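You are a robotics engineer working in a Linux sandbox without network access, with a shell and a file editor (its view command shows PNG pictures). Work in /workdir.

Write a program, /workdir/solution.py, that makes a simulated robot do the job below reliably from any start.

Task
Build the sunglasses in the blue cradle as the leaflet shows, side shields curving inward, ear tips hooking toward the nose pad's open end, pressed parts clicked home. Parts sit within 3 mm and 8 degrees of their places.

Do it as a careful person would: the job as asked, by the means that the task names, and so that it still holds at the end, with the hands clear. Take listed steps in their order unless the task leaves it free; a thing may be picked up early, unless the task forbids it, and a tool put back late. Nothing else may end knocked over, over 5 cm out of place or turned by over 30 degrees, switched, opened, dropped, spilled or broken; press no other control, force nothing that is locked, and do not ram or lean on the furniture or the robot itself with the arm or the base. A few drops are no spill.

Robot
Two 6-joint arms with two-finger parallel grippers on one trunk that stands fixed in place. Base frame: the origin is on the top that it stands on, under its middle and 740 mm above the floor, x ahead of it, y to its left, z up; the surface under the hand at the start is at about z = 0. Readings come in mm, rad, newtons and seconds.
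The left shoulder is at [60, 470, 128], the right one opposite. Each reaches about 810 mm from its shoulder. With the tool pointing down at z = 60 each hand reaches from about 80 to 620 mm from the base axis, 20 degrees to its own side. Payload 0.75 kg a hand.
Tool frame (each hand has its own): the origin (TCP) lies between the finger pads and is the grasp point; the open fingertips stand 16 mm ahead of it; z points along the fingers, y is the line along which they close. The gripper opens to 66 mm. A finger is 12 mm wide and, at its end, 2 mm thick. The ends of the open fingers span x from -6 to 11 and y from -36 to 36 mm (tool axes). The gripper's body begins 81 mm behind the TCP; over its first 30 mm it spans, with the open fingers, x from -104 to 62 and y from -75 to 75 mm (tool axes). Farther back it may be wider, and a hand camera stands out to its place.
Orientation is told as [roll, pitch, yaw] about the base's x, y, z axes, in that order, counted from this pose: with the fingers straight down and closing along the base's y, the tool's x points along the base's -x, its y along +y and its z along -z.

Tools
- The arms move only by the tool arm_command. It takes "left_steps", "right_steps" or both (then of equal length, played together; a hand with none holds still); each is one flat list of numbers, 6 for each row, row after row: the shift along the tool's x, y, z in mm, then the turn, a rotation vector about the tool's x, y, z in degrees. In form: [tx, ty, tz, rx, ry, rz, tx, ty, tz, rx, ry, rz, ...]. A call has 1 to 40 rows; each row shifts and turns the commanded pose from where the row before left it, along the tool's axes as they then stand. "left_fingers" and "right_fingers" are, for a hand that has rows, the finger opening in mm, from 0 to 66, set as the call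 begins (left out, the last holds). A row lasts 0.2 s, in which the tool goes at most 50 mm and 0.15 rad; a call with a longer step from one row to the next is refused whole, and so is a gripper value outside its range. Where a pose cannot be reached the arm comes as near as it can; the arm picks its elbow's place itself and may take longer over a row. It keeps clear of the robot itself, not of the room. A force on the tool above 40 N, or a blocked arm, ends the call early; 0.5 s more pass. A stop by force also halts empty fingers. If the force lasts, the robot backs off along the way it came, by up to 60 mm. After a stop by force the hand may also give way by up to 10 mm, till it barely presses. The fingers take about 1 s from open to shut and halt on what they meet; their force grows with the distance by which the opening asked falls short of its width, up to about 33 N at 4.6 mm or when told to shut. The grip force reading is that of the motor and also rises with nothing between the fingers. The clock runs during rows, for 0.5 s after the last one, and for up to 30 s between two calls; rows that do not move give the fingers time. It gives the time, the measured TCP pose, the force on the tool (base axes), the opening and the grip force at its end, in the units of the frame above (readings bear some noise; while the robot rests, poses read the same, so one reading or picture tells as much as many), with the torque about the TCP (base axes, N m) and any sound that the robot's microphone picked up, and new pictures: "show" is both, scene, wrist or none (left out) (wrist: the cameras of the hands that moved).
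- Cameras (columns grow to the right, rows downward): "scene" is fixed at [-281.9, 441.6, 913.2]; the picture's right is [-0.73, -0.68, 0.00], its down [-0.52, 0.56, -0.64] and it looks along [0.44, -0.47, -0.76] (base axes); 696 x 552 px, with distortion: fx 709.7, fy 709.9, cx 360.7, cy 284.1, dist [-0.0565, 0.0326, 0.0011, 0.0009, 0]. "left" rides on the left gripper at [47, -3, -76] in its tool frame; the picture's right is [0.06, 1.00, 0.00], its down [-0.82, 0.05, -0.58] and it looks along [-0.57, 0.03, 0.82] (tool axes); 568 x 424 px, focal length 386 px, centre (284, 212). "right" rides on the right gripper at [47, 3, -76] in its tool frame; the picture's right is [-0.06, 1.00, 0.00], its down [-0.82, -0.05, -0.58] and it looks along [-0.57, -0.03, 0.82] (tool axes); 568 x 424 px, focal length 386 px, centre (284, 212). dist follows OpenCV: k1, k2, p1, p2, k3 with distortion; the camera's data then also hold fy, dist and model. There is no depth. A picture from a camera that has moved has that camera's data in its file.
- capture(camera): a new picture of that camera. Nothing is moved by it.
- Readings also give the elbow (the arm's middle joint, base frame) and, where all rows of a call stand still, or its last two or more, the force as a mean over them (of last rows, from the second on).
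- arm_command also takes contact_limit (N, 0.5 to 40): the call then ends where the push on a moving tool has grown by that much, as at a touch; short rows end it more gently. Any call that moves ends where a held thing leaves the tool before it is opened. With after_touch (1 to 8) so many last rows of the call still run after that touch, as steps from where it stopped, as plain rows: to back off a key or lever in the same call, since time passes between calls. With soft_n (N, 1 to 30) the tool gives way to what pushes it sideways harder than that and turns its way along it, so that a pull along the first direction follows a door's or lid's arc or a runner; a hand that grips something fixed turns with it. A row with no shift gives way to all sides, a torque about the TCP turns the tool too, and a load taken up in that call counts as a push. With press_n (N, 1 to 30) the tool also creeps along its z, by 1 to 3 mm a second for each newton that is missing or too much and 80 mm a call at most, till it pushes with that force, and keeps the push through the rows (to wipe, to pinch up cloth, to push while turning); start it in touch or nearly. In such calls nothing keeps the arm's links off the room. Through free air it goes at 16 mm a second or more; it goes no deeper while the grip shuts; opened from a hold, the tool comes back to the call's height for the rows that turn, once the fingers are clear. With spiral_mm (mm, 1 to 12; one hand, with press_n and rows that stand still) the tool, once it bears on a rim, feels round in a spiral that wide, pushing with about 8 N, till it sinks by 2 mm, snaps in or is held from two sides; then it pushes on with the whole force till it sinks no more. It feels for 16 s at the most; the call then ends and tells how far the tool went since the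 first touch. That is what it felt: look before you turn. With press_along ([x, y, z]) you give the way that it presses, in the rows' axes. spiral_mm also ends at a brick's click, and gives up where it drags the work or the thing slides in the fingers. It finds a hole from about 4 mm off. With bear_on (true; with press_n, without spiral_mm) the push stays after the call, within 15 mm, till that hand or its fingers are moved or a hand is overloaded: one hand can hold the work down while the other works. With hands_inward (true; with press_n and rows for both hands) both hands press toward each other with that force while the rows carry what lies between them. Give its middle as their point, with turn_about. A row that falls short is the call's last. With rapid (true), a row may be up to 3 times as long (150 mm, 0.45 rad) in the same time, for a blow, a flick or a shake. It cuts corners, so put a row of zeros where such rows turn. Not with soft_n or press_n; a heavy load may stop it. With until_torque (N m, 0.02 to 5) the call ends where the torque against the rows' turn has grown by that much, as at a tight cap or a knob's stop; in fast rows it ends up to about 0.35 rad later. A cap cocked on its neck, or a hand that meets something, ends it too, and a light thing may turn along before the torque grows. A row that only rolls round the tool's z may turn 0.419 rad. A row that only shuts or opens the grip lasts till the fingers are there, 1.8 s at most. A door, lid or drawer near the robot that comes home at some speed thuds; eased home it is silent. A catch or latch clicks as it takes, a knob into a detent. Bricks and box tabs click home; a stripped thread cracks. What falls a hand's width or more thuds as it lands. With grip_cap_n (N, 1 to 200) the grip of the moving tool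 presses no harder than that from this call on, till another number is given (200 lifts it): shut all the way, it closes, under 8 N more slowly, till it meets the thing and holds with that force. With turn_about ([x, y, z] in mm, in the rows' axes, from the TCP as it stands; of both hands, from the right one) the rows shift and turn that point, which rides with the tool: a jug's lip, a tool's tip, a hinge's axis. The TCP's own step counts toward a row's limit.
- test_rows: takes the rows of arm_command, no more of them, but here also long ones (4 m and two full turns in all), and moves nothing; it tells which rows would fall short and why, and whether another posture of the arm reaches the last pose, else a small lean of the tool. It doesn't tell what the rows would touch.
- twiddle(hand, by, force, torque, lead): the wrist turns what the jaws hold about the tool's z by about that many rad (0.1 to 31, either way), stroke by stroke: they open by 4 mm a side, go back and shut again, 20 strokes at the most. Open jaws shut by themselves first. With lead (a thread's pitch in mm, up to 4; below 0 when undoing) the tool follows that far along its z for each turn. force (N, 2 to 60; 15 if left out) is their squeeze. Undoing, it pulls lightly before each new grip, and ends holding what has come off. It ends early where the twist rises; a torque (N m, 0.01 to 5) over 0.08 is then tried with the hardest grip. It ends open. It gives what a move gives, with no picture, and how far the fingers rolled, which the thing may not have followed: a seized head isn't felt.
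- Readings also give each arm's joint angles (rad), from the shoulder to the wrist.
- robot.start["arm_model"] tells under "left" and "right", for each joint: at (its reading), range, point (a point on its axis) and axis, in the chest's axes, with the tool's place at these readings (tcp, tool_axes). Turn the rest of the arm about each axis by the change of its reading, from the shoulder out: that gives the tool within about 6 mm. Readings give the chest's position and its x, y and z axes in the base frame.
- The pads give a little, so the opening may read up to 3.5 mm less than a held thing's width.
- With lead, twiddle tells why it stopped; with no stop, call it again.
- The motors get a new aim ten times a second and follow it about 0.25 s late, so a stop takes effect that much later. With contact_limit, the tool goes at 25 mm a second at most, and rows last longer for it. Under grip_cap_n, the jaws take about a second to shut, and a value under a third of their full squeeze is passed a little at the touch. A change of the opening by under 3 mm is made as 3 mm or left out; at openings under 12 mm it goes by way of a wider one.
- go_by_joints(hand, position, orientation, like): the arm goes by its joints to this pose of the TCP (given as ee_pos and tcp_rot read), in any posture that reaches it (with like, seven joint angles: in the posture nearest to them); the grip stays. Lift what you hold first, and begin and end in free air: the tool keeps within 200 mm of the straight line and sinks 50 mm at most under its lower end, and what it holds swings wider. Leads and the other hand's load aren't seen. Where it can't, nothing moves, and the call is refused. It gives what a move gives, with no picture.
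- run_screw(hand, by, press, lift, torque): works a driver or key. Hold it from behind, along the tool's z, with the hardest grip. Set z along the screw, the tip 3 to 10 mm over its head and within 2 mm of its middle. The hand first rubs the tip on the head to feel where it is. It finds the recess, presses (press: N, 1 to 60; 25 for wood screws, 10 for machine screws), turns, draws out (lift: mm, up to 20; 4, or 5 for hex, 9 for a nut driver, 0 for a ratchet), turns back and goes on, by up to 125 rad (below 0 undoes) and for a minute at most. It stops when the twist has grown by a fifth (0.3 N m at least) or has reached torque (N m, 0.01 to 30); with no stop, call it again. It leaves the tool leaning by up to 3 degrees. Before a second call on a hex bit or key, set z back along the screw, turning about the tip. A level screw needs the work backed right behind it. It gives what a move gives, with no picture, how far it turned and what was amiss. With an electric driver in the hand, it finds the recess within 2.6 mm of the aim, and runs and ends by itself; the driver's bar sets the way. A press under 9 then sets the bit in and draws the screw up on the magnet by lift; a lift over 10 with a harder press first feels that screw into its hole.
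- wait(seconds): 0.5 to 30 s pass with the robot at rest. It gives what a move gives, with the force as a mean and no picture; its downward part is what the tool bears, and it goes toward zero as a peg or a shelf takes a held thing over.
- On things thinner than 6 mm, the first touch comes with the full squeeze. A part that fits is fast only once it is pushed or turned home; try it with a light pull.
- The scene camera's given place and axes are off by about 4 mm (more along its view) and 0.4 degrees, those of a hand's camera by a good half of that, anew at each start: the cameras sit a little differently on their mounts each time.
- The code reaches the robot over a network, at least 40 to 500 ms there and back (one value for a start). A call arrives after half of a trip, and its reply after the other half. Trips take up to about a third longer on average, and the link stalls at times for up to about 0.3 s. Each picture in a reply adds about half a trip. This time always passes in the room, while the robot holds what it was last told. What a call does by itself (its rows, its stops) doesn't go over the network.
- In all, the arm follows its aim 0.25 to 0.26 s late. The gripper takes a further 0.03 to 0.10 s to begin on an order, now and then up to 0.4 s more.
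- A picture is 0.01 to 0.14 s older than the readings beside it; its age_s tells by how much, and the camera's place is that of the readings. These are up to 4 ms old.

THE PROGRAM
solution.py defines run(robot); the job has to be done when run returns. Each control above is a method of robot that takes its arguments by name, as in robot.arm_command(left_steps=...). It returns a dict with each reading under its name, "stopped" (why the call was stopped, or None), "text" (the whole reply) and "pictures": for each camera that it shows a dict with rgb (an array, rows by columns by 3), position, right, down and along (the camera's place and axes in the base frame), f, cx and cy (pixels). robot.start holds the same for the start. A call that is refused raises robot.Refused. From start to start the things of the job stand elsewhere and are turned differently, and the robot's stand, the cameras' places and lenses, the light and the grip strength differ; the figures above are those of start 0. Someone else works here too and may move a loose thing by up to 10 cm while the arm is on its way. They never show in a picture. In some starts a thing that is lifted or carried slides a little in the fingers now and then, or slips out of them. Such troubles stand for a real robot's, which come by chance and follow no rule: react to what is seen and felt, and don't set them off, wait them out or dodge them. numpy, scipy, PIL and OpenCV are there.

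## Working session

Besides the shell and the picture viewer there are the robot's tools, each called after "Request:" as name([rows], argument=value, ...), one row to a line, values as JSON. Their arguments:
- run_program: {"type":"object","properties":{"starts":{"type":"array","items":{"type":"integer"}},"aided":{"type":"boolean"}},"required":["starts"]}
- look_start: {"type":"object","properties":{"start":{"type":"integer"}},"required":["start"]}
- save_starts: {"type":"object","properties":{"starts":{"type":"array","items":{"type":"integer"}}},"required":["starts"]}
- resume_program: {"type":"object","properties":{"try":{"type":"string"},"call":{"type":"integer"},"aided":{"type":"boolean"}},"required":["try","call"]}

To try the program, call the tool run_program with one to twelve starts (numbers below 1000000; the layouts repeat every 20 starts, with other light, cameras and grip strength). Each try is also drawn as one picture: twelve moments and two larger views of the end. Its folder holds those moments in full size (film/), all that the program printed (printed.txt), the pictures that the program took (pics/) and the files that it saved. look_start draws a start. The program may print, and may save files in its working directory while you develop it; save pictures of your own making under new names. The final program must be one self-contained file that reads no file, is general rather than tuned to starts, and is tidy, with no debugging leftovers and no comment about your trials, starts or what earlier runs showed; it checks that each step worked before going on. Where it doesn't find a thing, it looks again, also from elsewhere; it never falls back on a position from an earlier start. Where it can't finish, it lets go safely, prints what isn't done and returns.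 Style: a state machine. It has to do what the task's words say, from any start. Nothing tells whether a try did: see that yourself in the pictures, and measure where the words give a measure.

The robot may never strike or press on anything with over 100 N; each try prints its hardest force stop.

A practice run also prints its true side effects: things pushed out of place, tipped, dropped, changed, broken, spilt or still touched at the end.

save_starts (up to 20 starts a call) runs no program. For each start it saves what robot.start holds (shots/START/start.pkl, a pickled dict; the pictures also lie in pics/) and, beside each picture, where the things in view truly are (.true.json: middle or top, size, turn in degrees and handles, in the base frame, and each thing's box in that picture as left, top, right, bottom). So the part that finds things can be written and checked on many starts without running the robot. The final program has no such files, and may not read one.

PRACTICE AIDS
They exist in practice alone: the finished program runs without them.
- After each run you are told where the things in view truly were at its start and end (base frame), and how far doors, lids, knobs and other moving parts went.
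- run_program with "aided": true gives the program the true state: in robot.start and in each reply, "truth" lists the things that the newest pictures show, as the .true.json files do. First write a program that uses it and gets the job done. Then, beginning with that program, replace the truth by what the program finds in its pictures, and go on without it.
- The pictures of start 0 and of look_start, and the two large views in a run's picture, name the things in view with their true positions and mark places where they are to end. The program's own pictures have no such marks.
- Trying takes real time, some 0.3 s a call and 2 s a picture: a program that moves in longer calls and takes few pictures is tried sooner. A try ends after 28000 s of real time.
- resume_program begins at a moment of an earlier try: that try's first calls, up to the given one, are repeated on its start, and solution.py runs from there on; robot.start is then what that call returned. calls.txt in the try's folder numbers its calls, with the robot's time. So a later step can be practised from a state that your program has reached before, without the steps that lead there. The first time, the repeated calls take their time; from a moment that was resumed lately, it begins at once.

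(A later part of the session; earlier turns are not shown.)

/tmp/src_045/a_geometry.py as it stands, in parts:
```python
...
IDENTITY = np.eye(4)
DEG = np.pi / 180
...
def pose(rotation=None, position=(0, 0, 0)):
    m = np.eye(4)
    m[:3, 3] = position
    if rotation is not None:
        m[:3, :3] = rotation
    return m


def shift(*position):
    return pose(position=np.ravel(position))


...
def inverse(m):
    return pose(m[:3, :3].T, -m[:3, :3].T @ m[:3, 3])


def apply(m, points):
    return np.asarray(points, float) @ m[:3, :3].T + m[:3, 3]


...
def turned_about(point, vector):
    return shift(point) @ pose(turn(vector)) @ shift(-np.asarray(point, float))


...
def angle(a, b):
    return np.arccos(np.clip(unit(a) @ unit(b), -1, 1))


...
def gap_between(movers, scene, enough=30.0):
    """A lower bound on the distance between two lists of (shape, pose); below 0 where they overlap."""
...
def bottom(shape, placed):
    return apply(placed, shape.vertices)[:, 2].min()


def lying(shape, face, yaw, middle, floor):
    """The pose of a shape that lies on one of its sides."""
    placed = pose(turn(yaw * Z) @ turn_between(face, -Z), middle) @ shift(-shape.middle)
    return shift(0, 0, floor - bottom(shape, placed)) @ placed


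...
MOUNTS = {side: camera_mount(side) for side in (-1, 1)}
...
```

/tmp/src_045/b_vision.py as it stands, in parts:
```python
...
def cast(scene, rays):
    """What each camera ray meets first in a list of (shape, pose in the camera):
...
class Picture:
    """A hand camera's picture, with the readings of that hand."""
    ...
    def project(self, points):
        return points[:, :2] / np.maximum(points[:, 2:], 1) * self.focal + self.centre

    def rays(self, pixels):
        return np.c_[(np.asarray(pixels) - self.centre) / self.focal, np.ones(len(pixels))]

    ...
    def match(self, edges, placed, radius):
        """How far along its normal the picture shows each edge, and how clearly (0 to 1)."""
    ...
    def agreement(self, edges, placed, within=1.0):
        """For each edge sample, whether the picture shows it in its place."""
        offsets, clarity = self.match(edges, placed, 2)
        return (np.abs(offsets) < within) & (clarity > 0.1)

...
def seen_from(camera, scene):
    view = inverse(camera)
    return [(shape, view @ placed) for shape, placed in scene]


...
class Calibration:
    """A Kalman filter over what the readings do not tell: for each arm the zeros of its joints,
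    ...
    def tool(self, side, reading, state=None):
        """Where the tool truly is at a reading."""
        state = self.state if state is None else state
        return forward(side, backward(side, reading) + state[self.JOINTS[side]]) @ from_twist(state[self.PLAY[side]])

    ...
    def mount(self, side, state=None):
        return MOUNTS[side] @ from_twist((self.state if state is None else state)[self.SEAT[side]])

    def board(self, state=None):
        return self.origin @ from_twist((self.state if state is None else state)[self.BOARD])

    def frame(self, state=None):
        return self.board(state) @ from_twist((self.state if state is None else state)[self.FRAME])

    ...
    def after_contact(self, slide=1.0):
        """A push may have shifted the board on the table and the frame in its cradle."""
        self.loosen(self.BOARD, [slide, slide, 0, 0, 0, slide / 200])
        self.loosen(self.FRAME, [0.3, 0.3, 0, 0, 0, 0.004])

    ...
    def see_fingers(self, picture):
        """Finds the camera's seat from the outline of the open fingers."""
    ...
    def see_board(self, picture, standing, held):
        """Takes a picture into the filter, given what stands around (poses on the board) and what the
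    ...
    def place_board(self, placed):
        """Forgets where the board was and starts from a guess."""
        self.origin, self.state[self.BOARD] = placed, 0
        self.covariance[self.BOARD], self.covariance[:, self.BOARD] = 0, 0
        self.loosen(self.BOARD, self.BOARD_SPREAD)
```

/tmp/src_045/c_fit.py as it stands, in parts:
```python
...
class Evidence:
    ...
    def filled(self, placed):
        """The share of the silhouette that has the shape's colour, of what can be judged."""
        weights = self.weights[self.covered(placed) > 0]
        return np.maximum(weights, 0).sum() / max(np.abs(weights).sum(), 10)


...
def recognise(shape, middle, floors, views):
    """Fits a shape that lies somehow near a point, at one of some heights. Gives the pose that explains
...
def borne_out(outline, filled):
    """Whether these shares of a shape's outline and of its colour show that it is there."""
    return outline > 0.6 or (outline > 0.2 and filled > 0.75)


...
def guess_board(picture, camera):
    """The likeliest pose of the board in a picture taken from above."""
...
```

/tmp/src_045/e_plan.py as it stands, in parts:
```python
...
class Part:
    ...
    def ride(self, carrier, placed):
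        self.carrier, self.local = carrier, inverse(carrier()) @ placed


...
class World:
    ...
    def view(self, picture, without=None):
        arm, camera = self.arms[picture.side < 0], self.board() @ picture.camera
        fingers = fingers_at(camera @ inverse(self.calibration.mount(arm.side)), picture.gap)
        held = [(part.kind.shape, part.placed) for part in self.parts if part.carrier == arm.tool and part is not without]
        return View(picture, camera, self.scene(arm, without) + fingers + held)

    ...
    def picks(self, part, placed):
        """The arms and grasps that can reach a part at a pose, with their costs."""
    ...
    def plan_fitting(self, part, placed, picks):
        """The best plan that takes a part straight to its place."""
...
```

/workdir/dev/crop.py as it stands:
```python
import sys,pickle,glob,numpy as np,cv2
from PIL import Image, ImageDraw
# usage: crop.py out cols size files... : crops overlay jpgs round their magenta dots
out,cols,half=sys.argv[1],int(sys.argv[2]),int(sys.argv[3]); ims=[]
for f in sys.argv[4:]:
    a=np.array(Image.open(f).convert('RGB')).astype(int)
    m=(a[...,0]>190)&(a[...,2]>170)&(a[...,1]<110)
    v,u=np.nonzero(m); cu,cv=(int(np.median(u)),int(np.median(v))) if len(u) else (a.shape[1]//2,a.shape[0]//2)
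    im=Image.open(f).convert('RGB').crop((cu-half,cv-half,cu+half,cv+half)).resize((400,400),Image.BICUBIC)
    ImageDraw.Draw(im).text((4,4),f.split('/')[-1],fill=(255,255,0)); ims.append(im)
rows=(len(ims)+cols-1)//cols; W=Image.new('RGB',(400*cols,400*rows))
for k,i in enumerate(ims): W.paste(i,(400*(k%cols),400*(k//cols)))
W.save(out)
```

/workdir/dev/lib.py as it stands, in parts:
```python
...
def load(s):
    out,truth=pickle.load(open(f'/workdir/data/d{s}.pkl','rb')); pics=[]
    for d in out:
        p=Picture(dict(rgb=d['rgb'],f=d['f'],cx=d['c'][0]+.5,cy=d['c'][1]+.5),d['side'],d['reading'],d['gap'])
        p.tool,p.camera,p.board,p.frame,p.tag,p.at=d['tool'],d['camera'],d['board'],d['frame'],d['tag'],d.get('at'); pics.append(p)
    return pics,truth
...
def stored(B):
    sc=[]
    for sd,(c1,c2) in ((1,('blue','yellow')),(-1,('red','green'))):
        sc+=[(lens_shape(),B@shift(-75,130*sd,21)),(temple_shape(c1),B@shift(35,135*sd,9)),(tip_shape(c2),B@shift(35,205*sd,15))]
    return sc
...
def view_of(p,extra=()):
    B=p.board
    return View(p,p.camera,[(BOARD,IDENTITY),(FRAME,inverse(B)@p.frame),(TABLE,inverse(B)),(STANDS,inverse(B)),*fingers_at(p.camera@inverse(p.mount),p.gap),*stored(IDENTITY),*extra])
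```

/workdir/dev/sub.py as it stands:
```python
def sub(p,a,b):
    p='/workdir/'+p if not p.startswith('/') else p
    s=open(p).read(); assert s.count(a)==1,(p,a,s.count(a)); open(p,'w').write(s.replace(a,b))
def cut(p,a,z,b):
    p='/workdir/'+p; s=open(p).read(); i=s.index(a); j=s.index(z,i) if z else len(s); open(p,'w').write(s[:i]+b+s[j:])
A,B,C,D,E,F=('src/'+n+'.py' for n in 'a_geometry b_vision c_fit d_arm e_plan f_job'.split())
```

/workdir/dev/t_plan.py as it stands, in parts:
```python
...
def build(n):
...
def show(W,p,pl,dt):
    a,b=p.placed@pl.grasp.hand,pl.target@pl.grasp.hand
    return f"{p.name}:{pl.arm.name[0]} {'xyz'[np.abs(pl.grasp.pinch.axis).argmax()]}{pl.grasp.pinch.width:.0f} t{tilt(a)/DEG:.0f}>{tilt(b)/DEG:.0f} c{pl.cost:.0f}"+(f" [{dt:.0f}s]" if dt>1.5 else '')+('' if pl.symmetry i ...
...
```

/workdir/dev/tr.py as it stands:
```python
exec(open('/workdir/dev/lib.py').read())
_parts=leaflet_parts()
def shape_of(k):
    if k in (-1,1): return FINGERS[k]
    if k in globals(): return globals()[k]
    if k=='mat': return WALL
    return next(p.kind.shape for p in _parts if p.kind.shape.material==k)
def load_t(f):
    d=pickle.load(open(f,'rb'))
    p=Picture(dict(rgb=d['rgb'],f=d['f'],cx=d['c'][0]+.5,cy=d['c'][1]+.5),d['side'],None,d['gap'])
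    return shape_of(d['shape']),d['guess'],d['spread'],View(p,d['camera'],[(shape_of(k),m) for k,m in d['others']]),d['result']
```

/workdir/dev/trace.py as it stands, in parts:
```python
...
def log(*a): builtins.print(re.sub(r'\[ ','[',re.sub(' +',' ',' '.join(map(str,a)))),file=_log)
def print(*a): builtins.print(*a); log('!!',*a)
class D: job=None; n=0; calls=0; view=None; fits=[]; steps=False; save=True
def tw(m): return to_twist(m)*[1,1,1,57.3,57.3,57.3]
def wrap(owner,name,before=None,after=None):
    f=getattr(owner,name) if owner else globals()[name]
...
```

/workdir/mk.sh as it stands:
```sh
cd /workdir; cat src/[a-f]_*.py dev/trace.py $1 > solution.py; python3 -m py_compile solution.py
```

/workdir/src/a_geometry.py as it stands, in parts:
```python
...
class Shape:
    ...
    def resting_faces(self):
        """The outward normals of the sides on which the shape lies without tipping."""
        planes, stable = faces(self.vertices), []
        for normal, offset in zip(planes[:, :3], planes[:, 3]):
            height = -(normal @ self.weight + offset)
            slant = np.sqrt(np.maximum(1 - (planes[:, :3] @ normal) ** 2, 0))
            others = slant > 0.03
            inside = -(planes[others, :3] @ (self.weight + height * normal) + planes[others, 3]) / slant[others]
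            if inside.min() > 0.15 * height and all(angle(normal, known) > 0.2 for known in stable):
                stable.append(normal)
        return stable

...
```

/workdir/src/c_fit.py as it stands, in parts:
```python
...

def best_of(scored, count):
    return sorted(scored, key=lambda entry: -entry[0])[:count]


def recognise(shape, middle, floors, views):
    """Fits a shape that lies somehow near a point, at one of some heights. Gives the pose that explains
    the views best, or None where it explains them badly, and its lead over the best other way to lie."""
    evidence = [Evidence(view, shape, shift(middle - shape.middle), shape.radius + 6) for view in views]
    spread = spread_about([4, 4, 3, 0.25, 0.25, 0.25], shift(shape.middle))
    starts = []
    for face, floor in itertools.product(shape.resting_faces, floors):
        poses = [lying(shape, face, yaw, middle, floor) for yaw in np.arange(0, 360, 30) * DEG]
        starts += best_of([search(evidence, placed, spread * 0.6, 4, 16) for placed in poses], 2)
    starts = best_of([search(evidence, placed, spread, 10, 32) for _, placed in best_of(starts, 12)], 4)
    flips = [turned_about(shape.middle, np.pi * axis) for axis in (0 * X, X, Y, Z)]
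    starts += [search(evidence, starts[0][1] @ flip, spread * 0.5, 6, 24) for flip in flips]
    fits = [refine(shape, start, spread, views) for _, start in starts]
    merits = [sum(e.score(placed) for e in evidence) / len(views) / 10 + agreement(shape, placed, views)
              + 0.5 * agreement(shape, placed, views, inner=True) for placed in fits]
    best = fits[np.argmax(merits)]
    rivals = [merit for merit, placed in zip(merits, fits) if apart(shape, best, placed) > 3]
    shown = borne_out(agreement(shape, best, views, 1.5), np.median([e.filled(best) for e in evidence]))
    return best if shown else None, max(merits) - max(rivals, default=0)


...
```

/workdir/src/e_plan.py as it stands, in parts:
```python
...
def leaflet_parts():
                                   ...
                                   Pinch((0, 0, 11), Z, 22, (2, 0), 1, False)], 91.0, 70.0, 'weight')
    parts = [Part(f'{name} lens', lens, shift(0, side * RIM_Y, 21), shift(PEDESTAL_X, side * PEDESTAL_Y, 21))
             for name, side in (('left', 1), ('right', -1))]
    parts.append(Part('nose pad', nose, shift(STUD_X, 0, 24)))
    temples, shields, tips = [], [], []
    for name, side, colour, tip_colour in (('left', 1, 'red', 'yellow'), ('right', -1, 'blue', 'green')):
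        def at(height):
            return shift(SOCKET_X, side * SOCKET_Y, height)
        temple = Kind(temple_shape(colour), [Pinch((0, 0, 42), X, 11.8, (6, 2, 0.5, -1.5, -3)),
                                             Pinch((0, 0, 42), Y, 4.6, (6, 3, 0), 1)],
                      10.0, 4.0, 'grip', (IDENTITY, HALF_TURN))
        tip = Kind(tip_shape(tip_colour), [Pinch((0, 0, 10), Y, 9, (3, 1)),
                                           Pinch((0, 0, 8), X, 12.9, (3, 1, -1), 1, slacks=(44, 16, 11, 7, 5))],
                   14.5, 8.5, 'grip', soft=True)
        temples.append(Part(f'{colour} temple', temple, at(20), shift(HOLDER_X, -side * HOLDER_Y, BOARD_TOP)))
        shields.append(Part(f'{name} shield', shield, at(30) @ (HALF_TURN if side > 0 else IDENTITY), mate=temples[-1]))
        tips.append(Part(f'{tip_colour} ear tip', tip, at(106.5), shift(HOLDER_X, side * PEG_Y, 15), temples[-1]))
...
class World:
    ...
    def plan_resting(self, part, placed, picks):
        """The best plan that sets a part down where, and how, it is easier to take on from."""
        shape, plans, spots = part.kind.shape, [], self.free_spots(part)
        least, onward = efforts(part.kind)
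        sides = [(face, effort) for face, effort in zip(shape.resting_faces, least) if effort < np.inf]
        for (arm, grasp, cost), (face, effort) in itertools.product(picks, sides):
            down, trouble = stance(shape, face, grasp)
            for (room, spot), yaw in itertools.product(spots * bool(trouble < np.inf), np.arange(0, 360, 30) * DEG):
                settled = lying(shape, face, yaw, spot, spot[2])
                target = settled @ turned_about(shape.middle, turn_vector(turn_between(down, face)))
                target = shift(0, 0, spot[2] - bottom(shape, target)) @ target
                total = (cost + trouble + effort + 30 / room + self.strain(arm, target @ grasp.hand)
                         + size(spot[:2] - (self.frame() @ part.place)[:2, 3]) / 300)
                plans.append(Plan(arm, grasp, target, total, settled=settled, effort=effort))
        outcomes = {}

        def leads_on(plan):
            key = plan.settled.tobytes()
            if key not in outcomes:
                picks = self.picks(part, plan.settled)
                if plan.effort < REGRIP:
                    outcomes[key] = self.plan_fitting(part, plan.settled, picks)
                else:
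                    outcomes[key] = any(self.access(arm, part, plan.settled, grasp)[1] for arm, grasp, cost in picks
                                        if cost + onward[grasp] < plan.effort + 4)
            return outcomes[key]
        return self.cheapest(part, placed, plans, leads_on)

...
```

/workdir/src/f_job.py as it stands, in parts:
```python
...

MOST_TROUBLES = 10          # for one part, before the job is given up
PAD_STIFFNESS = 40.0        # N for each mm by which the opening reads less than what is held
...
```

```bash
cd /workdir && cp -r src /tmp/src_046 && PYTHONPATH=dev python3 - <<'EOF'
from sub import *
sub(C,'''def best_of(scored, count):''','''def blemishes(shape, placed, view):
    """How much edge a view shows inside a shape's plain faces, as a share of the edges that it should show."""
    picture, scene = view.picture, seen_from(view.camera, [(shape, placed), *view.others])
    pixels = picture.project(apply(scene[0][1], shape.vertices))
    limit = np.array([picture.width, picture.height])
    corner = np.clip(pixels.min(0) - 3, 0, limit - 4).astype(int)
    far = np.clip(pixels.max(0) + 4, corner + 4, limit).astype(int)
    window = np.s_[corner[1]:far[1], corner[0]:far[0]]
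    v, u = np.mgrid[window]
    _, body, _, normal = cast(scene, picture.rays(np.c_[u.ravel(), v.ravel()]))
    inside = (body == 0).reshape(u.shape)
    facing = np.float32(normal.reshape(*u.shape, 3) * inside[..., None])
    marked = cv2.morphologyEx(facing, cv2.MORPH_GRADIENT, np.ones((5, 5))).max(2) > 0.3
    steps = cv2.morphologyEx(picture.smooth[window], cv2.MORPH_GRADIENT, np.ones((3, 3))).max(2)
    return (inside & ~marked & (steps > 1.2)).sum() / max(marked.sum(), 100)


def best_of(scored, count):''')
sub(C,'''              + 0.5 * agreement(shape, placed, views, inner=True) for placed in fits]''','''              + 0.5 * agreement(shape, placed, views, inner=True)
              - 4 * np.mean([blemishes(shape, placed, view) for view in views]) for placed in fits]''')
EOF
cat > dev/t_blem.py <<'EOF'
import os; os.environ['OMP_NUM_THREADS']=os.environ['OPENBLAS_NUM_THREADS']='1'
exec(open('/workdir/dev/tr.py').read())
import re,json
from PIL import Image
cv2.setNumThreads(1)
def cases(run):
    """Replays the open-handed pictures of a run; yields (material, floors, middle, views, logline)."""
    files=[f for f in sorted(glob.glob(run+'/pics/*.png')) if not os.path.basename(f).startswith('000')]
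    cal=Calibration(); state=''; group=[]; seated=set(); first=True; lens=0
    for line in open(run+'/log.txt'):
        if line.startswith('=='): state=line.split()[1]; group=[]
        m=re.match(r' pic (\d+) (\w)',line)
        if m and state in('survey','find','review'):
            n=int(m[1]); side=1 if m[2]=='L' else -1; f=files[n-1]; j=json.load(open(f[:-4]+'.json'))
            cam=pose(np.c_[j['right'],j['down'],j['along']],j['position']); U,_,V=np.linalg.svd(cam[:3,:3]); cam[:3,:3]=U@V
            p=Picture(dict(rgb=np.array(Image.open(f).convert('RGB')),**{k:j[k] for k in('f','cx','cy')}),side,cam@inverse(MOUNTS[side]),66)
            if side not in seated: cal.see_fingers(p); seated.add(side)
            if first: cal.place_board(guess_board(p,cal.tool(p.side,p.reading)@cal.mount(p.side))); first=False
            if state!='survey' and not group: cal.after_contact()
            cal.see_board(p,stored(IDENTITY),[]); p.board,p.frame=cal.board(),cal.frame(); p.mount=cal.mount(p.side); group.append(p)
        m=re.match(r' recognise (\w+) (\[.*?\]) (\d) lead (\S+) \(array\((\[.*?\])\), (.*)\)',line)
        if m and state in('find','review'):
            ps=group[-int(m[3]):]; B=ps[-1].board
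            yield m[1],eval(m[2]),apply(inverse(B),np.array(eval(m[5]))),[view_of(p) for p in ps],m[4]+' '+m[6]
if __name__=='__main__':
  for run in sys.argv[2:]:
    for mat,floors,mid,views,txt in cases(run):
        if mat not in sys.argv[1] or len(views)>3: continue
        sh=shape_of(mat); t0=time.time(); P,lead=recognise(sh,mid,floors,views)
        print(run[5:],mat,len(views),'was',txt,'| now %.2f'%lead,None if P is None else 'tilt %.0f yaw %.0f blem %s low %.1f'%(angle(P[:3,2],Z)/DEG,np.arctan2(P[1,0],P[0,0])/DEG,np.round([blemishes(sh,P,v) for v in views],3),bottom(sh,P)),'%.1fs'%(time.time()-t0),flush=True)
EOF
timeout 550 python3 dev/t_blem.py orange runs/046_start12
```

```text
046_start12 orange 2 was 0.23 'tilt 2 yaw 78' | now 0.19 tilt 2 yaw 78 blem [0.06 0.04] low 9.2 2.2s
046_start12 orange 2 was 0.03 'tilt 3 yaw 15' | now 0.70 tilt 178 yaw 15 blem [0.04 0.  ] low 10.2 1.8s
046_start12 orange 3 was 0.04 'tilt 2 yaw 15' | now 0.62 tilt 178 yaw 15 blem [0.04 0.   0.  ] low 10.3 2.3s
046_start12 orange 2 was 0.11 'tilt 3 yaw 13' | now 0.02 None 2.4s
046_start12 orange 3 was 0.02 'tilt 2 yaw 13' | now 0.13 None 3.2s
046_start12 orange 2 was 0.07 'tilt 179 yaw 11' | now 0.43 tilt 180 yaw 13 blem [0.05 0.04] low 17.3 2.5s
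046_start12 orange 3 was 0.06 'tilt 178 yaw 11' | now 0.47 tilt 180 yaw 13 blem [0.04 0.03 0.05] low 17.2 3.1s
046_start12 orange 2 was 0.01 'tilt 3 yaw 11' | now 0.08 None 2.4s
046_start12 orange 3 was 0.02 'tilt 179 yaw 11' | now 0.00 None 2.9s
046_start12 orange 2 was 0.03 'tilt 170 yaw 88' | now 0.00 None 1.3s
046_start12 orange 3 was 0.07 'tilt 8 yaw 89' | now 0.00 None 1.8s
```

```bash
cd /workdir && ls -d runs/042_* | tr '\n' ' '; (timeout 560 python3 dev/t_blem.py orange,black $(ls -d runs/042_* | head -6) > /tmp/b1.txt &  timeout 560 python3 dev/t_blem.py orange,black $(ls -d runs/042_* | tail -6) > /tmp/b2.txt; wait); cat /tmp/b1.txt /tmp/b2.txt | sed 's/042_start//; s/ [0-9.]*s$//'
```

```text
runs/042_start103 runs/042_start109 runs/042_start116 runs/042_start122 runs/042_start125 runs/042_start126 runs/042_start131 runs/042_start132 runs/042_start133 runs/042_start138 runs/042_start147 runs/042_start157 103 orange 2 was 0.23 'tilt 28 yaw -166' | now 0.20 tilt 28 yaw -166 blem [0.07 0.04] low -0.2
103 black 2 was 0.79 'tilt 0 yaw -169' | now 0.87 tilt 0 yaw -169 blem [0.02 0.01] low 9.4
103 black 2 was 0.80 'tilt 1 yaw 104' | now 0.95 tilt 1 yaw 104 blem [0.03 0.02] low 8.8
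109 orange 2 was 0.20 'tilt 1 yaw -53' | now 0.20 tilt 2 yaw -53 blem [0.01 0.01] low 8.8
109 black 2 was 0.85 'tilt 90 yaw 84' | now 0.97 tilt 90 yaw 84 blem [0. 0.] low 0.2
109 black 2 was 0.34 'tilt 17 yaw -60' | now 0.98 tilt 17 yaw -60 blem [0. 0.] low 0.1
109 black 2 was 0.81 'tilt 1 yaw 120' | now 0.88 tilt 1 yaw 120 blem [0.01 0.  ] low 8.7
116 orange 2 was 0.22 'tilt 3 yaw 38' | now 0.20 tilt 3 yaw 38 blem [0.01 0.01] low 8.3
116 black 2 was 0.91 'tilt 89 yaw 98' | now 1.00 tilt 89 yaw 98 blem [0. 0.] low 0.2
116 black 2 was 0.60 'tilt 0 yaw 41' | now 0.65 tilt 0 yaw 41 blem [0.01 0.  ] low 9.1
122 orange 2 was 0.18 'tilt 1 yaw 109' | now 0.19 tilt 1 yaw 109 blem [0.03 0.04] low 9.4
122 black 2 was 0.75 'tilt 117 yaw -124' | now 0.96 tilt 117 yaw -124 blem [0. 0.] low 0.5
122 black 2 was 0.52 'tilt 0 yaw 45' | now 0.62 tilt 0 yaw 45 blem [0.04 0.01] low 9.6
122 black 2 was 0.79 'tilt 0 yaw 60' | now 0.80 tilt 0 yaw 60 blem [0.02 0.01] low 9.0
125 orange 2 was 0.27 'tilt 2 yaw 92' | now 0.25 tilt 2 yaw 92 blem [0.05 0.02] low 8.8
125 black 2 was 0.73 'tilt 0 yaw 9' | now 0.91 tilt 0 yaw 8 blem [0.02 0.04] low 9.2
125 black 2 was 0.61 'tilt 1 yaw -70' | now 0.63 tilt 1 yaw -71 blem [0.03 0.03] low 9.4
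125 orange 2 was 0.23 'tilt 2 yaw -58' | now 0.21 tilt 2 yaw -59 blem [0.04 0.02] low 8.9
126 orange 2 was 0.12 'tilt 32 yaw -164' | now 0.12 tilt 33 yaw -163 blem [0.01 0.02] low 0.2
126 black 2 was 0.60 'tilt 90 yaw -50' | now 0.73 tilt 90 yaw -50 blem [0.01 0.  ] low 0.8
126 black 2 was 0.99 'tilt 90 yaw -38' | now 1.08 tilt 90 yaw -37 blem [0. 0.] low 0.8
126 black 2 was 0.53 'tilt 2 yaw 88' | now 0.57 tilt 2 yaw 89 blem [0.02 0.01] low 8.2
126 black 2 was 0.82 'tilt 91 yaw -0' | now 1.24 tilt 91 yaw 0 blem [0.02 0.  ] low 9.0
126 black 2 was 0.63 'tilt 0 yaw -121' | now 0.70 tilt 0 yaw -120 blem [0.02 0.  ] low 9.3
131 orange 2 was 0.25 'tilt 3 yaw 56' | now 0.19 tilt 4 yaw 56 blem [0.03 0.03] low 8.8
131 black 2 was 0.72 'tilt 0 yaw -98' | now 0.76 tilt 0 yaw -98 blem [0.01 0.02] low 9.2
131 black 2 was 0.68 'tilt 0 yaw -97' | now 0.73 tilt 0 yaw -97 blem [0.02 0.  ] low 9.1
132 orange 2 was 0.20 'tilt 2 yaw 78' | now 0.17 tilt 2 yaw 78 blem [0.06 0.06] low 9.0
132 black 2 was 0.73 'tilt 0 yaw 12' | now 0.85 tilt 0 yaw 12 blem [0.02 0.04] low 9.7
132 black 2 was 0.66 'tilt 1 yaw 84' | now 0.82 tilt 1 yaw 84 blem [0.04 0.03] low 9.3
133 orange 2 was 0.25 'tilt 3 yaw 81' | now 0.23 tilt 3 yaw 81 blem [0.02 0.04] low 9.2
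133 black 2 was 0.68 'tilt 0 yaw -151' | now 0.83 tilt 0 yaw -151 blem [0.01 0.01] low 8.2
133 black 2 was 0.86 'tilt 0 yaw 80' | now 1.06 tilt 0 yaw 79 blem [0.01 0.01] low 9.6
138 orange 2 was 0.10 'tilt 39 yaw -36' | now 0.08 tilt 39 yaw -37 blem [0.07 0.02] low 0.3
138 orange 3 was 0.15 'tilt 39 yaw -36' | now 0.12 tilt 39 yaw -37 blem [0.07 0.02 0.07] low 0.4
138 black 2 was 0.48 'tilt 1 yaw -62' | now 0.53 tilt 1 yaw -63 blem [0.04 0.03] low 9.4
138 black 2 was 0.04 'tilt 99 yaw -178' | now 0.28 tilt 97 yaw 177 blem [0.03 0.05] low 5.0
138 black 3 was 0.07 'tilt 105 yaw 178' | now 0.07 tilt 60 yaw 142 blem [0.05 0.1  0.01] low 3.3
138 black 2 was 0.83 'tilt 1 yaw -107' | now 0.63 tilt 2 yaw -109 blem [0.   0.02] low -1.7
147 orange 2 was 0.16 'tilt 25 yaw 166' | now 0.14 tilt 25 yaw 165 blem [0.02 0.01] low 0.2
147 black 2 was 0.57 'tilt 0 yaw 145' | now 0.69 tilt 0 yaw 144 blem [0.02 0.01] low 9.3
147 black 2 was 0.64 'tilt 0 yaw -170' | now 0.68 tilt 0 yaw -170 blem [0.01 0.01] low 8.1
157 orange 2 was 0.24 'tilt 2 yaw -5' | now 0.20 tilt 2 yaw -5 blem [0.02 0.08] low 9.0
157 black 2 was 0.75 'tilt 0 yaw -39' | now 0.89 tilt 0 yaw -39 blem [0.01 0.02] low 9.1
157 black 2 was 0.88 'tilt 90 yaw -172' | now 1.19 tilt 90 yaw -172 blem [0. 0.] low 0.5
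157 black 2 was 0.74 'tilt 0 yaw 120' | now 0.82 tilt 0 yaw 120 blem [0.04 0.02] low 9.0
```

```bash
cd /workdir && PYTHONPATH=dev python3 - <<'EOF'
from sub import *
sub(C,'''              - 4 * np.mean([blemishes(shape, placed, view) for view in views]) for placed in fits]''','''              - 4 * max(np.mean([blemishes(shape, placed, view) for view in views]) - 0.05, 0) for placed in fits]''')
EOF
grep -nE '^(== (pick|set_down|free|put_aside|survey)|!!)|recognise|sightings black' runs/042_start138/log.txt | cut -c1-190 | sed 's/ call=.*//' | head -40
```

```text
1:== survey [left lens] t=0
39: recognise orange [0, 9] 2 lead 0.10 (array([277.14, 169.97, 14.2 ]), 'tilt 39 yaw -36')
43: recognise orange [0, 9] 3 lead 0.15 (array([277.2 , 170.06, 14.32]), 'tilt 39 yaw -36')
44: sightings black [array([94., -237., 12.]), array([165., 250., 18.]), array([213., 109., 18.])]
51: sightings black [array([23., -271., -3.])]
52: recognise black [0, 9] 2 lead 0.15 None
59: sightings black [array([164., 251., 22.])]
60: recognise black [9] 2 lead 0.48 (array([164.78, 249.46, 20.56]), 'tilt 1 yaw -62')
61: sightings black [array([92., -237., 13.]), array([212., 109., 18.])]
68: sightings black [array([23., -271., -2.])]
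69: recognise black [0, 9] 2 lead 0.11 None
76: sightings black [array([182., 108., 18.])]
77: recognise black [9, 18] 2 lead 0.04 (array([179.08, 98.06, 10.95]), 'tilt 99 yaw -178')
80: sightings black [array([-59., 267., 9.]), array([182., 108., 18.]), array([-47., 146., 9.]), array([-53., 211., 9.])]
81: recognise black [9, 18] 3 lead 0.07 (array([183.79, 97.71, 12.81]), 'tilt 105 yaw 178')
84: sightings black [array([-59., 267., 9.]), array([194., 107., 5.]), array([-47., 146., 9.]), array([-54., 211., 9.])]
85: recognise black [9] 4 lead 0.14 (array([194.4 , 101.86, 16.11]), 'tilt 110 yaw 144')
89:== pick [left lens] t=177
141:== pick [right lens] t=250
193:== pick [nose pad] t=327
248:== pick [red temple] t=412
335:== pick [blue temple] t=563
380:== pick [left shield] t=640
423:!! right shield: there is no way to grip it
426:== survey [right shield] t=725
451: sightings black [array([21., -271., 13.]), array([771., 188., 9.]), array([764., 348., 9.]), array([764., 244., 9.]), array([764., 292., 9.])]
457: sightings black [array([21., -273., 9.])]
458: recognise black [0] 2 lead 0.83 (array([22.2 , -272.26, 10.76]), 'tilt 1 yaw -107')
462:== pick [right shield] t=806
504:== pick [yellow ear tip] t=888
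551:== pick [green ear tip] t=953
607:!! The sunglasses are built.
```

```bash
cd /workdir/runs/042_start138 && ls o*rec* | tr '\n' ' '; python3 ../../dev/crop.py /tmp/m.png 4 170 $(ls o*rec* | sed -n 6,9p); sed -n 44,52p log.txt | cut -c1-200
```

```text
o011_rec.jpg o012_rec.jpg o013_rec.jpg o016_rec.jpg o017_rec.jpg o020_rec.jpg o021_rec.jpg o022_rec.jpg o023_rec.jpg o089_rec.jpg o090_rec.jpg  sightings black [array([94., -237., 12.]), array([165., 250., 18.]), array([213., 109., 18.])]
 travel left to [260. 400. 230.] err [-0.3 0.4 2.7]
 grip 66 -> 66.0
 travel right to [53. -253. 103.] err [-1.6 1.2 2.1]
 pic 14 R True [(0, 0.95, 94)] board [195.43 23.06] 0.5 frame [-0.06 -0.13 0. ]
 travel right to [33. -178. 124.] err [-1.2 3.9 6. ]
 pic 15 R True [(0, 1.0, 105)] board [195.29 23. ] 0.4 frame [-0.06 -0.12 0.01]
 sightings black [array([23., -271., -3.])]
 recognise black [0, 9] 2 lead 0.15 None
```

View /tmp/m.png

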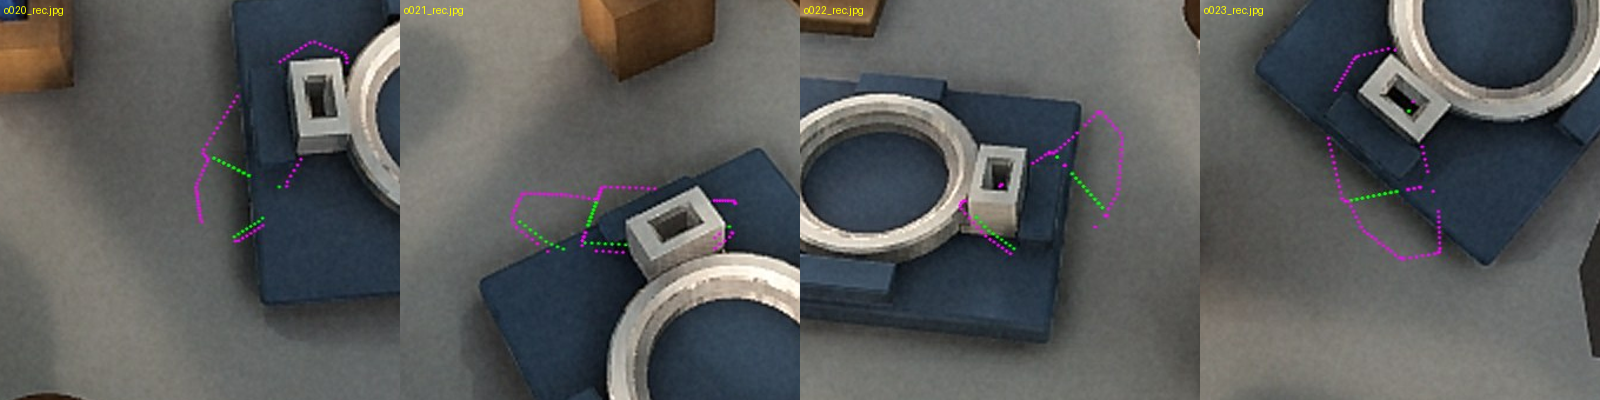

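```bash
cd /workdir && python3 - <<'EOF'
import re
s=open('dev/t_blem.py').read()
s=s.replace("""'tilt %.0f yaw %.0f blem %s low %.1f'%(""","""'agr %.2f gap %.1f tilt %.0f yaw %.0f blem %s low %.1f'%(agreement(sh,P,views,1.5),gap_between([(sh,P)],views[0].others[:3],5),""").replace("len(views)>3","len(views)>4")
open('dev/t_blem.py','w').write(s)
EOF
(timeout 560 python3 dev/t_blem.py orange,black $(ls -d runs/042_* | head -6) > /tmp/b1.txt &  timeout 560 python3 dev/t_blem.py orange,black $(ls -d runs/042_* | tail -6) > /tmp/b2.txt; wait); cat /tmp/b1.txt /tmp/b2.txt | sed 's/042_start//; s/ was.*| now//; s/ yaw.*//' | sort -k6 -n | head -14;  cat /tmp/b1.txt /tmp/b2.txt | sed 's/042_start//; s/ was.*| now//; s/ yaw.*//' | sort -k8 -n | head -8
```

```text
138 black 3 0.07 agr 0.45 gap -10.3 tilt 60
138 black 2 0.24 agr 0.47 gap -9.8 tilt 97
138 black 4 0.08 agr 0.62 gap -8.6 tilt 112
157 orange 2 0.24 agr 0.65 gap -0.0 tilt 2
133 orange 2 0.24 agr 0.77 gap 0.2 tilt 3
109 orange 2 0.20 agr 0.78 gap -0.2 tilt 2
138 orange 2 0.09 agr 0.78 gap 0.2 tilt 39
147 orange 2 0.15 agr 0.79 gap 0.2 tilt 25
138 orange 3 0.12 agr 0.81 gap 0.3 tilt 39
103 orange 2 0.22 agr 0.85 gap -0.3 tilt 28
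116 orange 2 0.22 agr 0.85 gap -0.7 tilt 3
157 black 2 1.00 agr 0.87 gap 0.4 tilt 90
122 black 2 0.77 agr 0.89 gap 0.4 tilt 117
126 black 2 0.62 agr 0.89 gap 0.7 tilt 90
138 black 3 0.07 agr 0.45 gap -10.3 tilt 60
138 black 2 0.24 agr 0.47 gap -9.8 tilt 97
138 black 4 0.08 agr 0.62 gap -8.6 tilt 112
138 black 2 0.56 agr 0.97 gap -1.6 tilt 2
147 black 2 0.65 agr 0.96 gap -0.9 tilt 0
126 black 2 0.51 agr 0.99 gap -0.8 tilt 2
116 orange 2 0.22 agr 0.85 gap -0.7 tilt 3
133 black 2 0.69 agr 0.97 gap -0.7 tilt 0
```

```bash
cd /workdir && PYTHONPATH=dev python3 - <<'EOF'
from sub import *
sub(C,'''    shown = borne_out(agreement(shape, best, views, 1.5), np.median([e.filled(best) for e in evidence]))
''','''    outline, sunk = agreement(shape, best, views, 1.5), gap_between([(shape, best)], views[0].others, 1) < -4
    shown = outline > 0.75 if sunk else borne_out(outline, np.median([e.filled(best) for e in evidence]))
''')
EOF
cat > /tmp/q.py <<'EOF'
import sys; sys.argv=['x']
exec(open('/workdir/dev/t_plan.py').read().split("if __name__")[0])
W=build(9); p=W.parts[3]; sh=p.kind.shape
print(sh.resting_faces, W.board()[:3,3])
for face in sh.resting_faces:
  if abs(face[1])>.9:
    for yaw in range(0,360,30):
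        P=lying(sh,face,yaw*DEG,np.array([114,-92,9.]),9)
        y=np.arctan2(P[1,0],P[0,0])/DEG
        if abs(y-150)<10:
            for dz,dt,dy in ((0,0,0),(-.7,0,0),(2,0,0),(0,3,0),(0,-3,0),(0,0,2),(0,0,-2)):
                Q=shift(0,0,dz)@turned_about(apply(P,sh.middle),dy*DEG*Z)@P@turned_about(sh.middle,dt*DEG*X); p.ride(W.board,Q)
                pl=W.plan_fitting(p,Q,W.picks(p,Q)); print(face,y,dz,dt,dy,apply(Q,sh.middle),'tilt %.0f'%(angle(Q[:3,2],Z)/DEG),pl and show(W,p,pl,0))
EOF
python3 /tmp/q.py; grep -n "def lying" -A14 src/a_geometry.py
```

```text
[array([-1., -0.,  0.]), array([ 0., -1.,  0.]), array([ 0.  ,  1.  , -0.02]), array([1., 0., 0.])] [195. -30.   0.]
[ 0. -1.  0.] 150.0 0 0 0 [114.   -92.    11.25] tilt 90 None
[ 0. -1.  0.] 150.0 -0.7 0 0 [114.   -92.    10.55] tilt 90 None
[ 0. -1.  0.] 150.0 2 0 0 [114.   -92.    13.25] tilt 90 None
[ 0. -1.  0.] 150.0 0 3 0 [114.   -92.    11.25] tilt 93 None
[ 0. -1.  0.] 150.0 0 -3 0 [114.   -92.    11.25] tilt 87 red temple:r x12 t37>50 c17 SYM
[ 0. -1.  0.] 150.0 0 0 2 [114.   -92.    11.25] tilt 90 None
[ 0. -1.  0.] 150.0 0 0 -2 [114.   -92.    11.25] tilt 90 None
[ 0.    1.   -0.02] 150.0 0 0 0 [114.   -92.    12.26] tilt 89 red temple:r x12 t49>40 c12
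[ 0.    1.   -0.02] 150.0 -0.7 0 0 [114.   -92.    11.56] tilt 89 red temple:r x12 t39>50 c14
[ 0.    1.   -0.02] 150.0 2 0 0 [114.   -92.    14.26] tilt 89 red temple:r x12 t49>40 c11
[ 0.    1.   -0.02] 150.0 0 3 0 [114.   -92.    12.26] tilt 86 red temple:r x12 t46>40 c13
[ 0.    1.   -0.02] 150.0 0 -3 0 [114.   -92.    12.26] tilt 92 red temple:r x12 t52>40 c13
[ 0.    1.   -0.02] 150.0 0 0 2 [114.   -92.    12.26] tilt 89 red temple:r x12 t49>40 c12
[ 0.    1.   -0.02] 150.0 0 0 -2 [114.   -92.    12.26] tilt 89 red temple:r x12 t49>40 c12
246:def lying(shape, face, yaw, middle, floor):
247-    """The pose of a shape that lies on one of its sides."""
248-    placed = pose(turn(yaw * Z) @ turn_between(face, -Z), middle) @ shift(-shape.middle)
249-    return shift(0, 0, floor - bottom(shape, placed)) @ placed
250-
251-
252-# The board's and the frame's origin is on the table, under the middle of the frame.
253-BOARD_TOP = 9.0
254-BOARD_X, BOARD_Y = (-120, 80), (-250, 250)
255-RIM_Y, SOCKET_X, SOCKET_Y, STUD_X = 34.0, 4.0, 66.0, 7.5
256-HOLDER_X, HOLDER_Y, PEG_Y, PEDESTAL_X, PEDESTAL_Y = 35.0, 135.0, 205.0, -75.0, 130.0
257-
258-
259-def holder_solids():
260-    """What stands on the board's mat: the cradle and the holders of the parts."""
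```

```bash
cd /workdir && cat dev/plans.sh && sh dev/plans.sh "list(range(20))" > /tmp/plans_before.txt; PYTHONPATH=dev python3 - <<'EOF'
from sub import *
sub(A,'''        for normal, offset in zip(planes[:, :3], planes[:, 3]):
            height = -(normal @ self.weight + offset)
            slant''','''        heights = -(planes[:, :3] @ self.weight + planes[:, 3])
        for height, normal in sorted(zip(heights, planes[:, :3]), key=lambda side: side[0]):
            slant''')
sub(E,'(6, 2, 0.5, -1.5, -3)','(6, 2, 0.5, -1.5, -3, -4.5)')
EOF
python3 /tmp/q.py;  sh dev/plans.sh "list(range(20))" > /tmp/plans_after.txt; diff <(sed 's/ \[[0-9]*s\]//g' /tmp/plans_before.txt|sort -n) <(sed 's/ \[[0-9]*s\]//g' /tmp/plans_after.txt|sort -n) | cut -c1-400
```

```text
(timeout 550 python3 dev/t_plan.py "$1[::2]" > /tmp/a.txt &  timeout 550 python3 dev/t_plan.py "$1[1::2]" > /tmp/b.txt; wait); cat /tmp/a.txt /tmp/b.txt | sort -n | sed -E 's/[lr]lens:. x42 t0>0 c[34] \| //g; s/ \| (yellow|green):. y9 t0>0 c[34]//g; s/ \| (red|blue):. x12 t1?0>1?0 c[34]//g'
[array([ 0., -1.,  0.]), array([-0.,  1., -0.]), array([-1., -0.,  0.]), array([1., 0., 0.])] [195. -30.   0.]
[ 0. -1.  0.] 150.0 0 0 0 [114.   -92.    11.25] tilt 90 None
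[ 0. -1.  0.] 150.0 -0.7 0 0 [114.   -92.    10.55] tilt 90 None
[ 0. -1.  0.] 150.0 2 0 0 [114.   -92.    13.25] tilt 90 red temple:r x12 t40>50 c18 SYM
[ 0. -1.  0.] 150.0 0 3 0 [114.   -92.    11.25] tilt 93 None
[ 0. -1.  0.] 150.0 0 -3 0 [114.   -92.    11.25] tilt 87 red temple:r x12 t37>50 c17 SYM
[ 0. -1.  0.] 150.0 0 0 2 [114.   -92.    11.25] tilt 90 None
[ 0. -1.  0.] 150.0 0 0 -2 [114.   -92.    11.25] tilt 90 None
[-0.  1. -0.] 150.0 0 0 0 [114.   -92.    11.25] tilt 90 red temple:r x12 t50>40 c14
[-0.  1. -0.] 150.0 -0.7 0 0 [114.   -92.    10.55] tilt 90 red temple:r x12 t40>50 c15
[-0.  1. -0.] 150.0 2 0 0 [114.   -92.    13.25] tilt 90 red temple:r x12 t50>40 c12
[-0.  1. -0.] 150.0 0 3 0 [114.   -92.    11.25] tilt 87 red temple:r x12 t47>40 c13
[-0.  1. -0.] 150.0 0 -3 0 [114.   -92.    11.25] tilt 93 red temple:r x12 t43>50 c14
[-0.  1. -0.] 150.0 0 0 2 [114.   -92.    11.25] tilt 90 red temple:r x12 t50>40 c14
[-0.  1. -0.] 150.0 0 0 -2 [114.   -92.    11.25] tilt 90 red temple:r x12 t50>40 c14
```

```bash
cd /workdir && PYTHONPATH=dev python3 - <<'EOF'
from sub import *
sub(E,'''        sides = [(face, effort) for face, effort in zip(shape.resting_faces, least) if effort < np.inf]
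''','''        sides = [(face, effort) for face, effort in zip(shape.resting_faces, least) if effort < np.inf]
        yaws = (np.arange(0, 360, 30) + 11 * part.troubles) * DEG
''')
sub(E,'bool(trouble < np.inf), np.arange(0, 360, 30) * DEG):','bool(trouble < np.inf), yaws):')
sub(F,'MOST_TROUBLES = 10 ','MOST_TROUBLES = 12 ')
EOF
sh mk.sh && cp -r src /tmp/src_047
```

```text
(no output)
```

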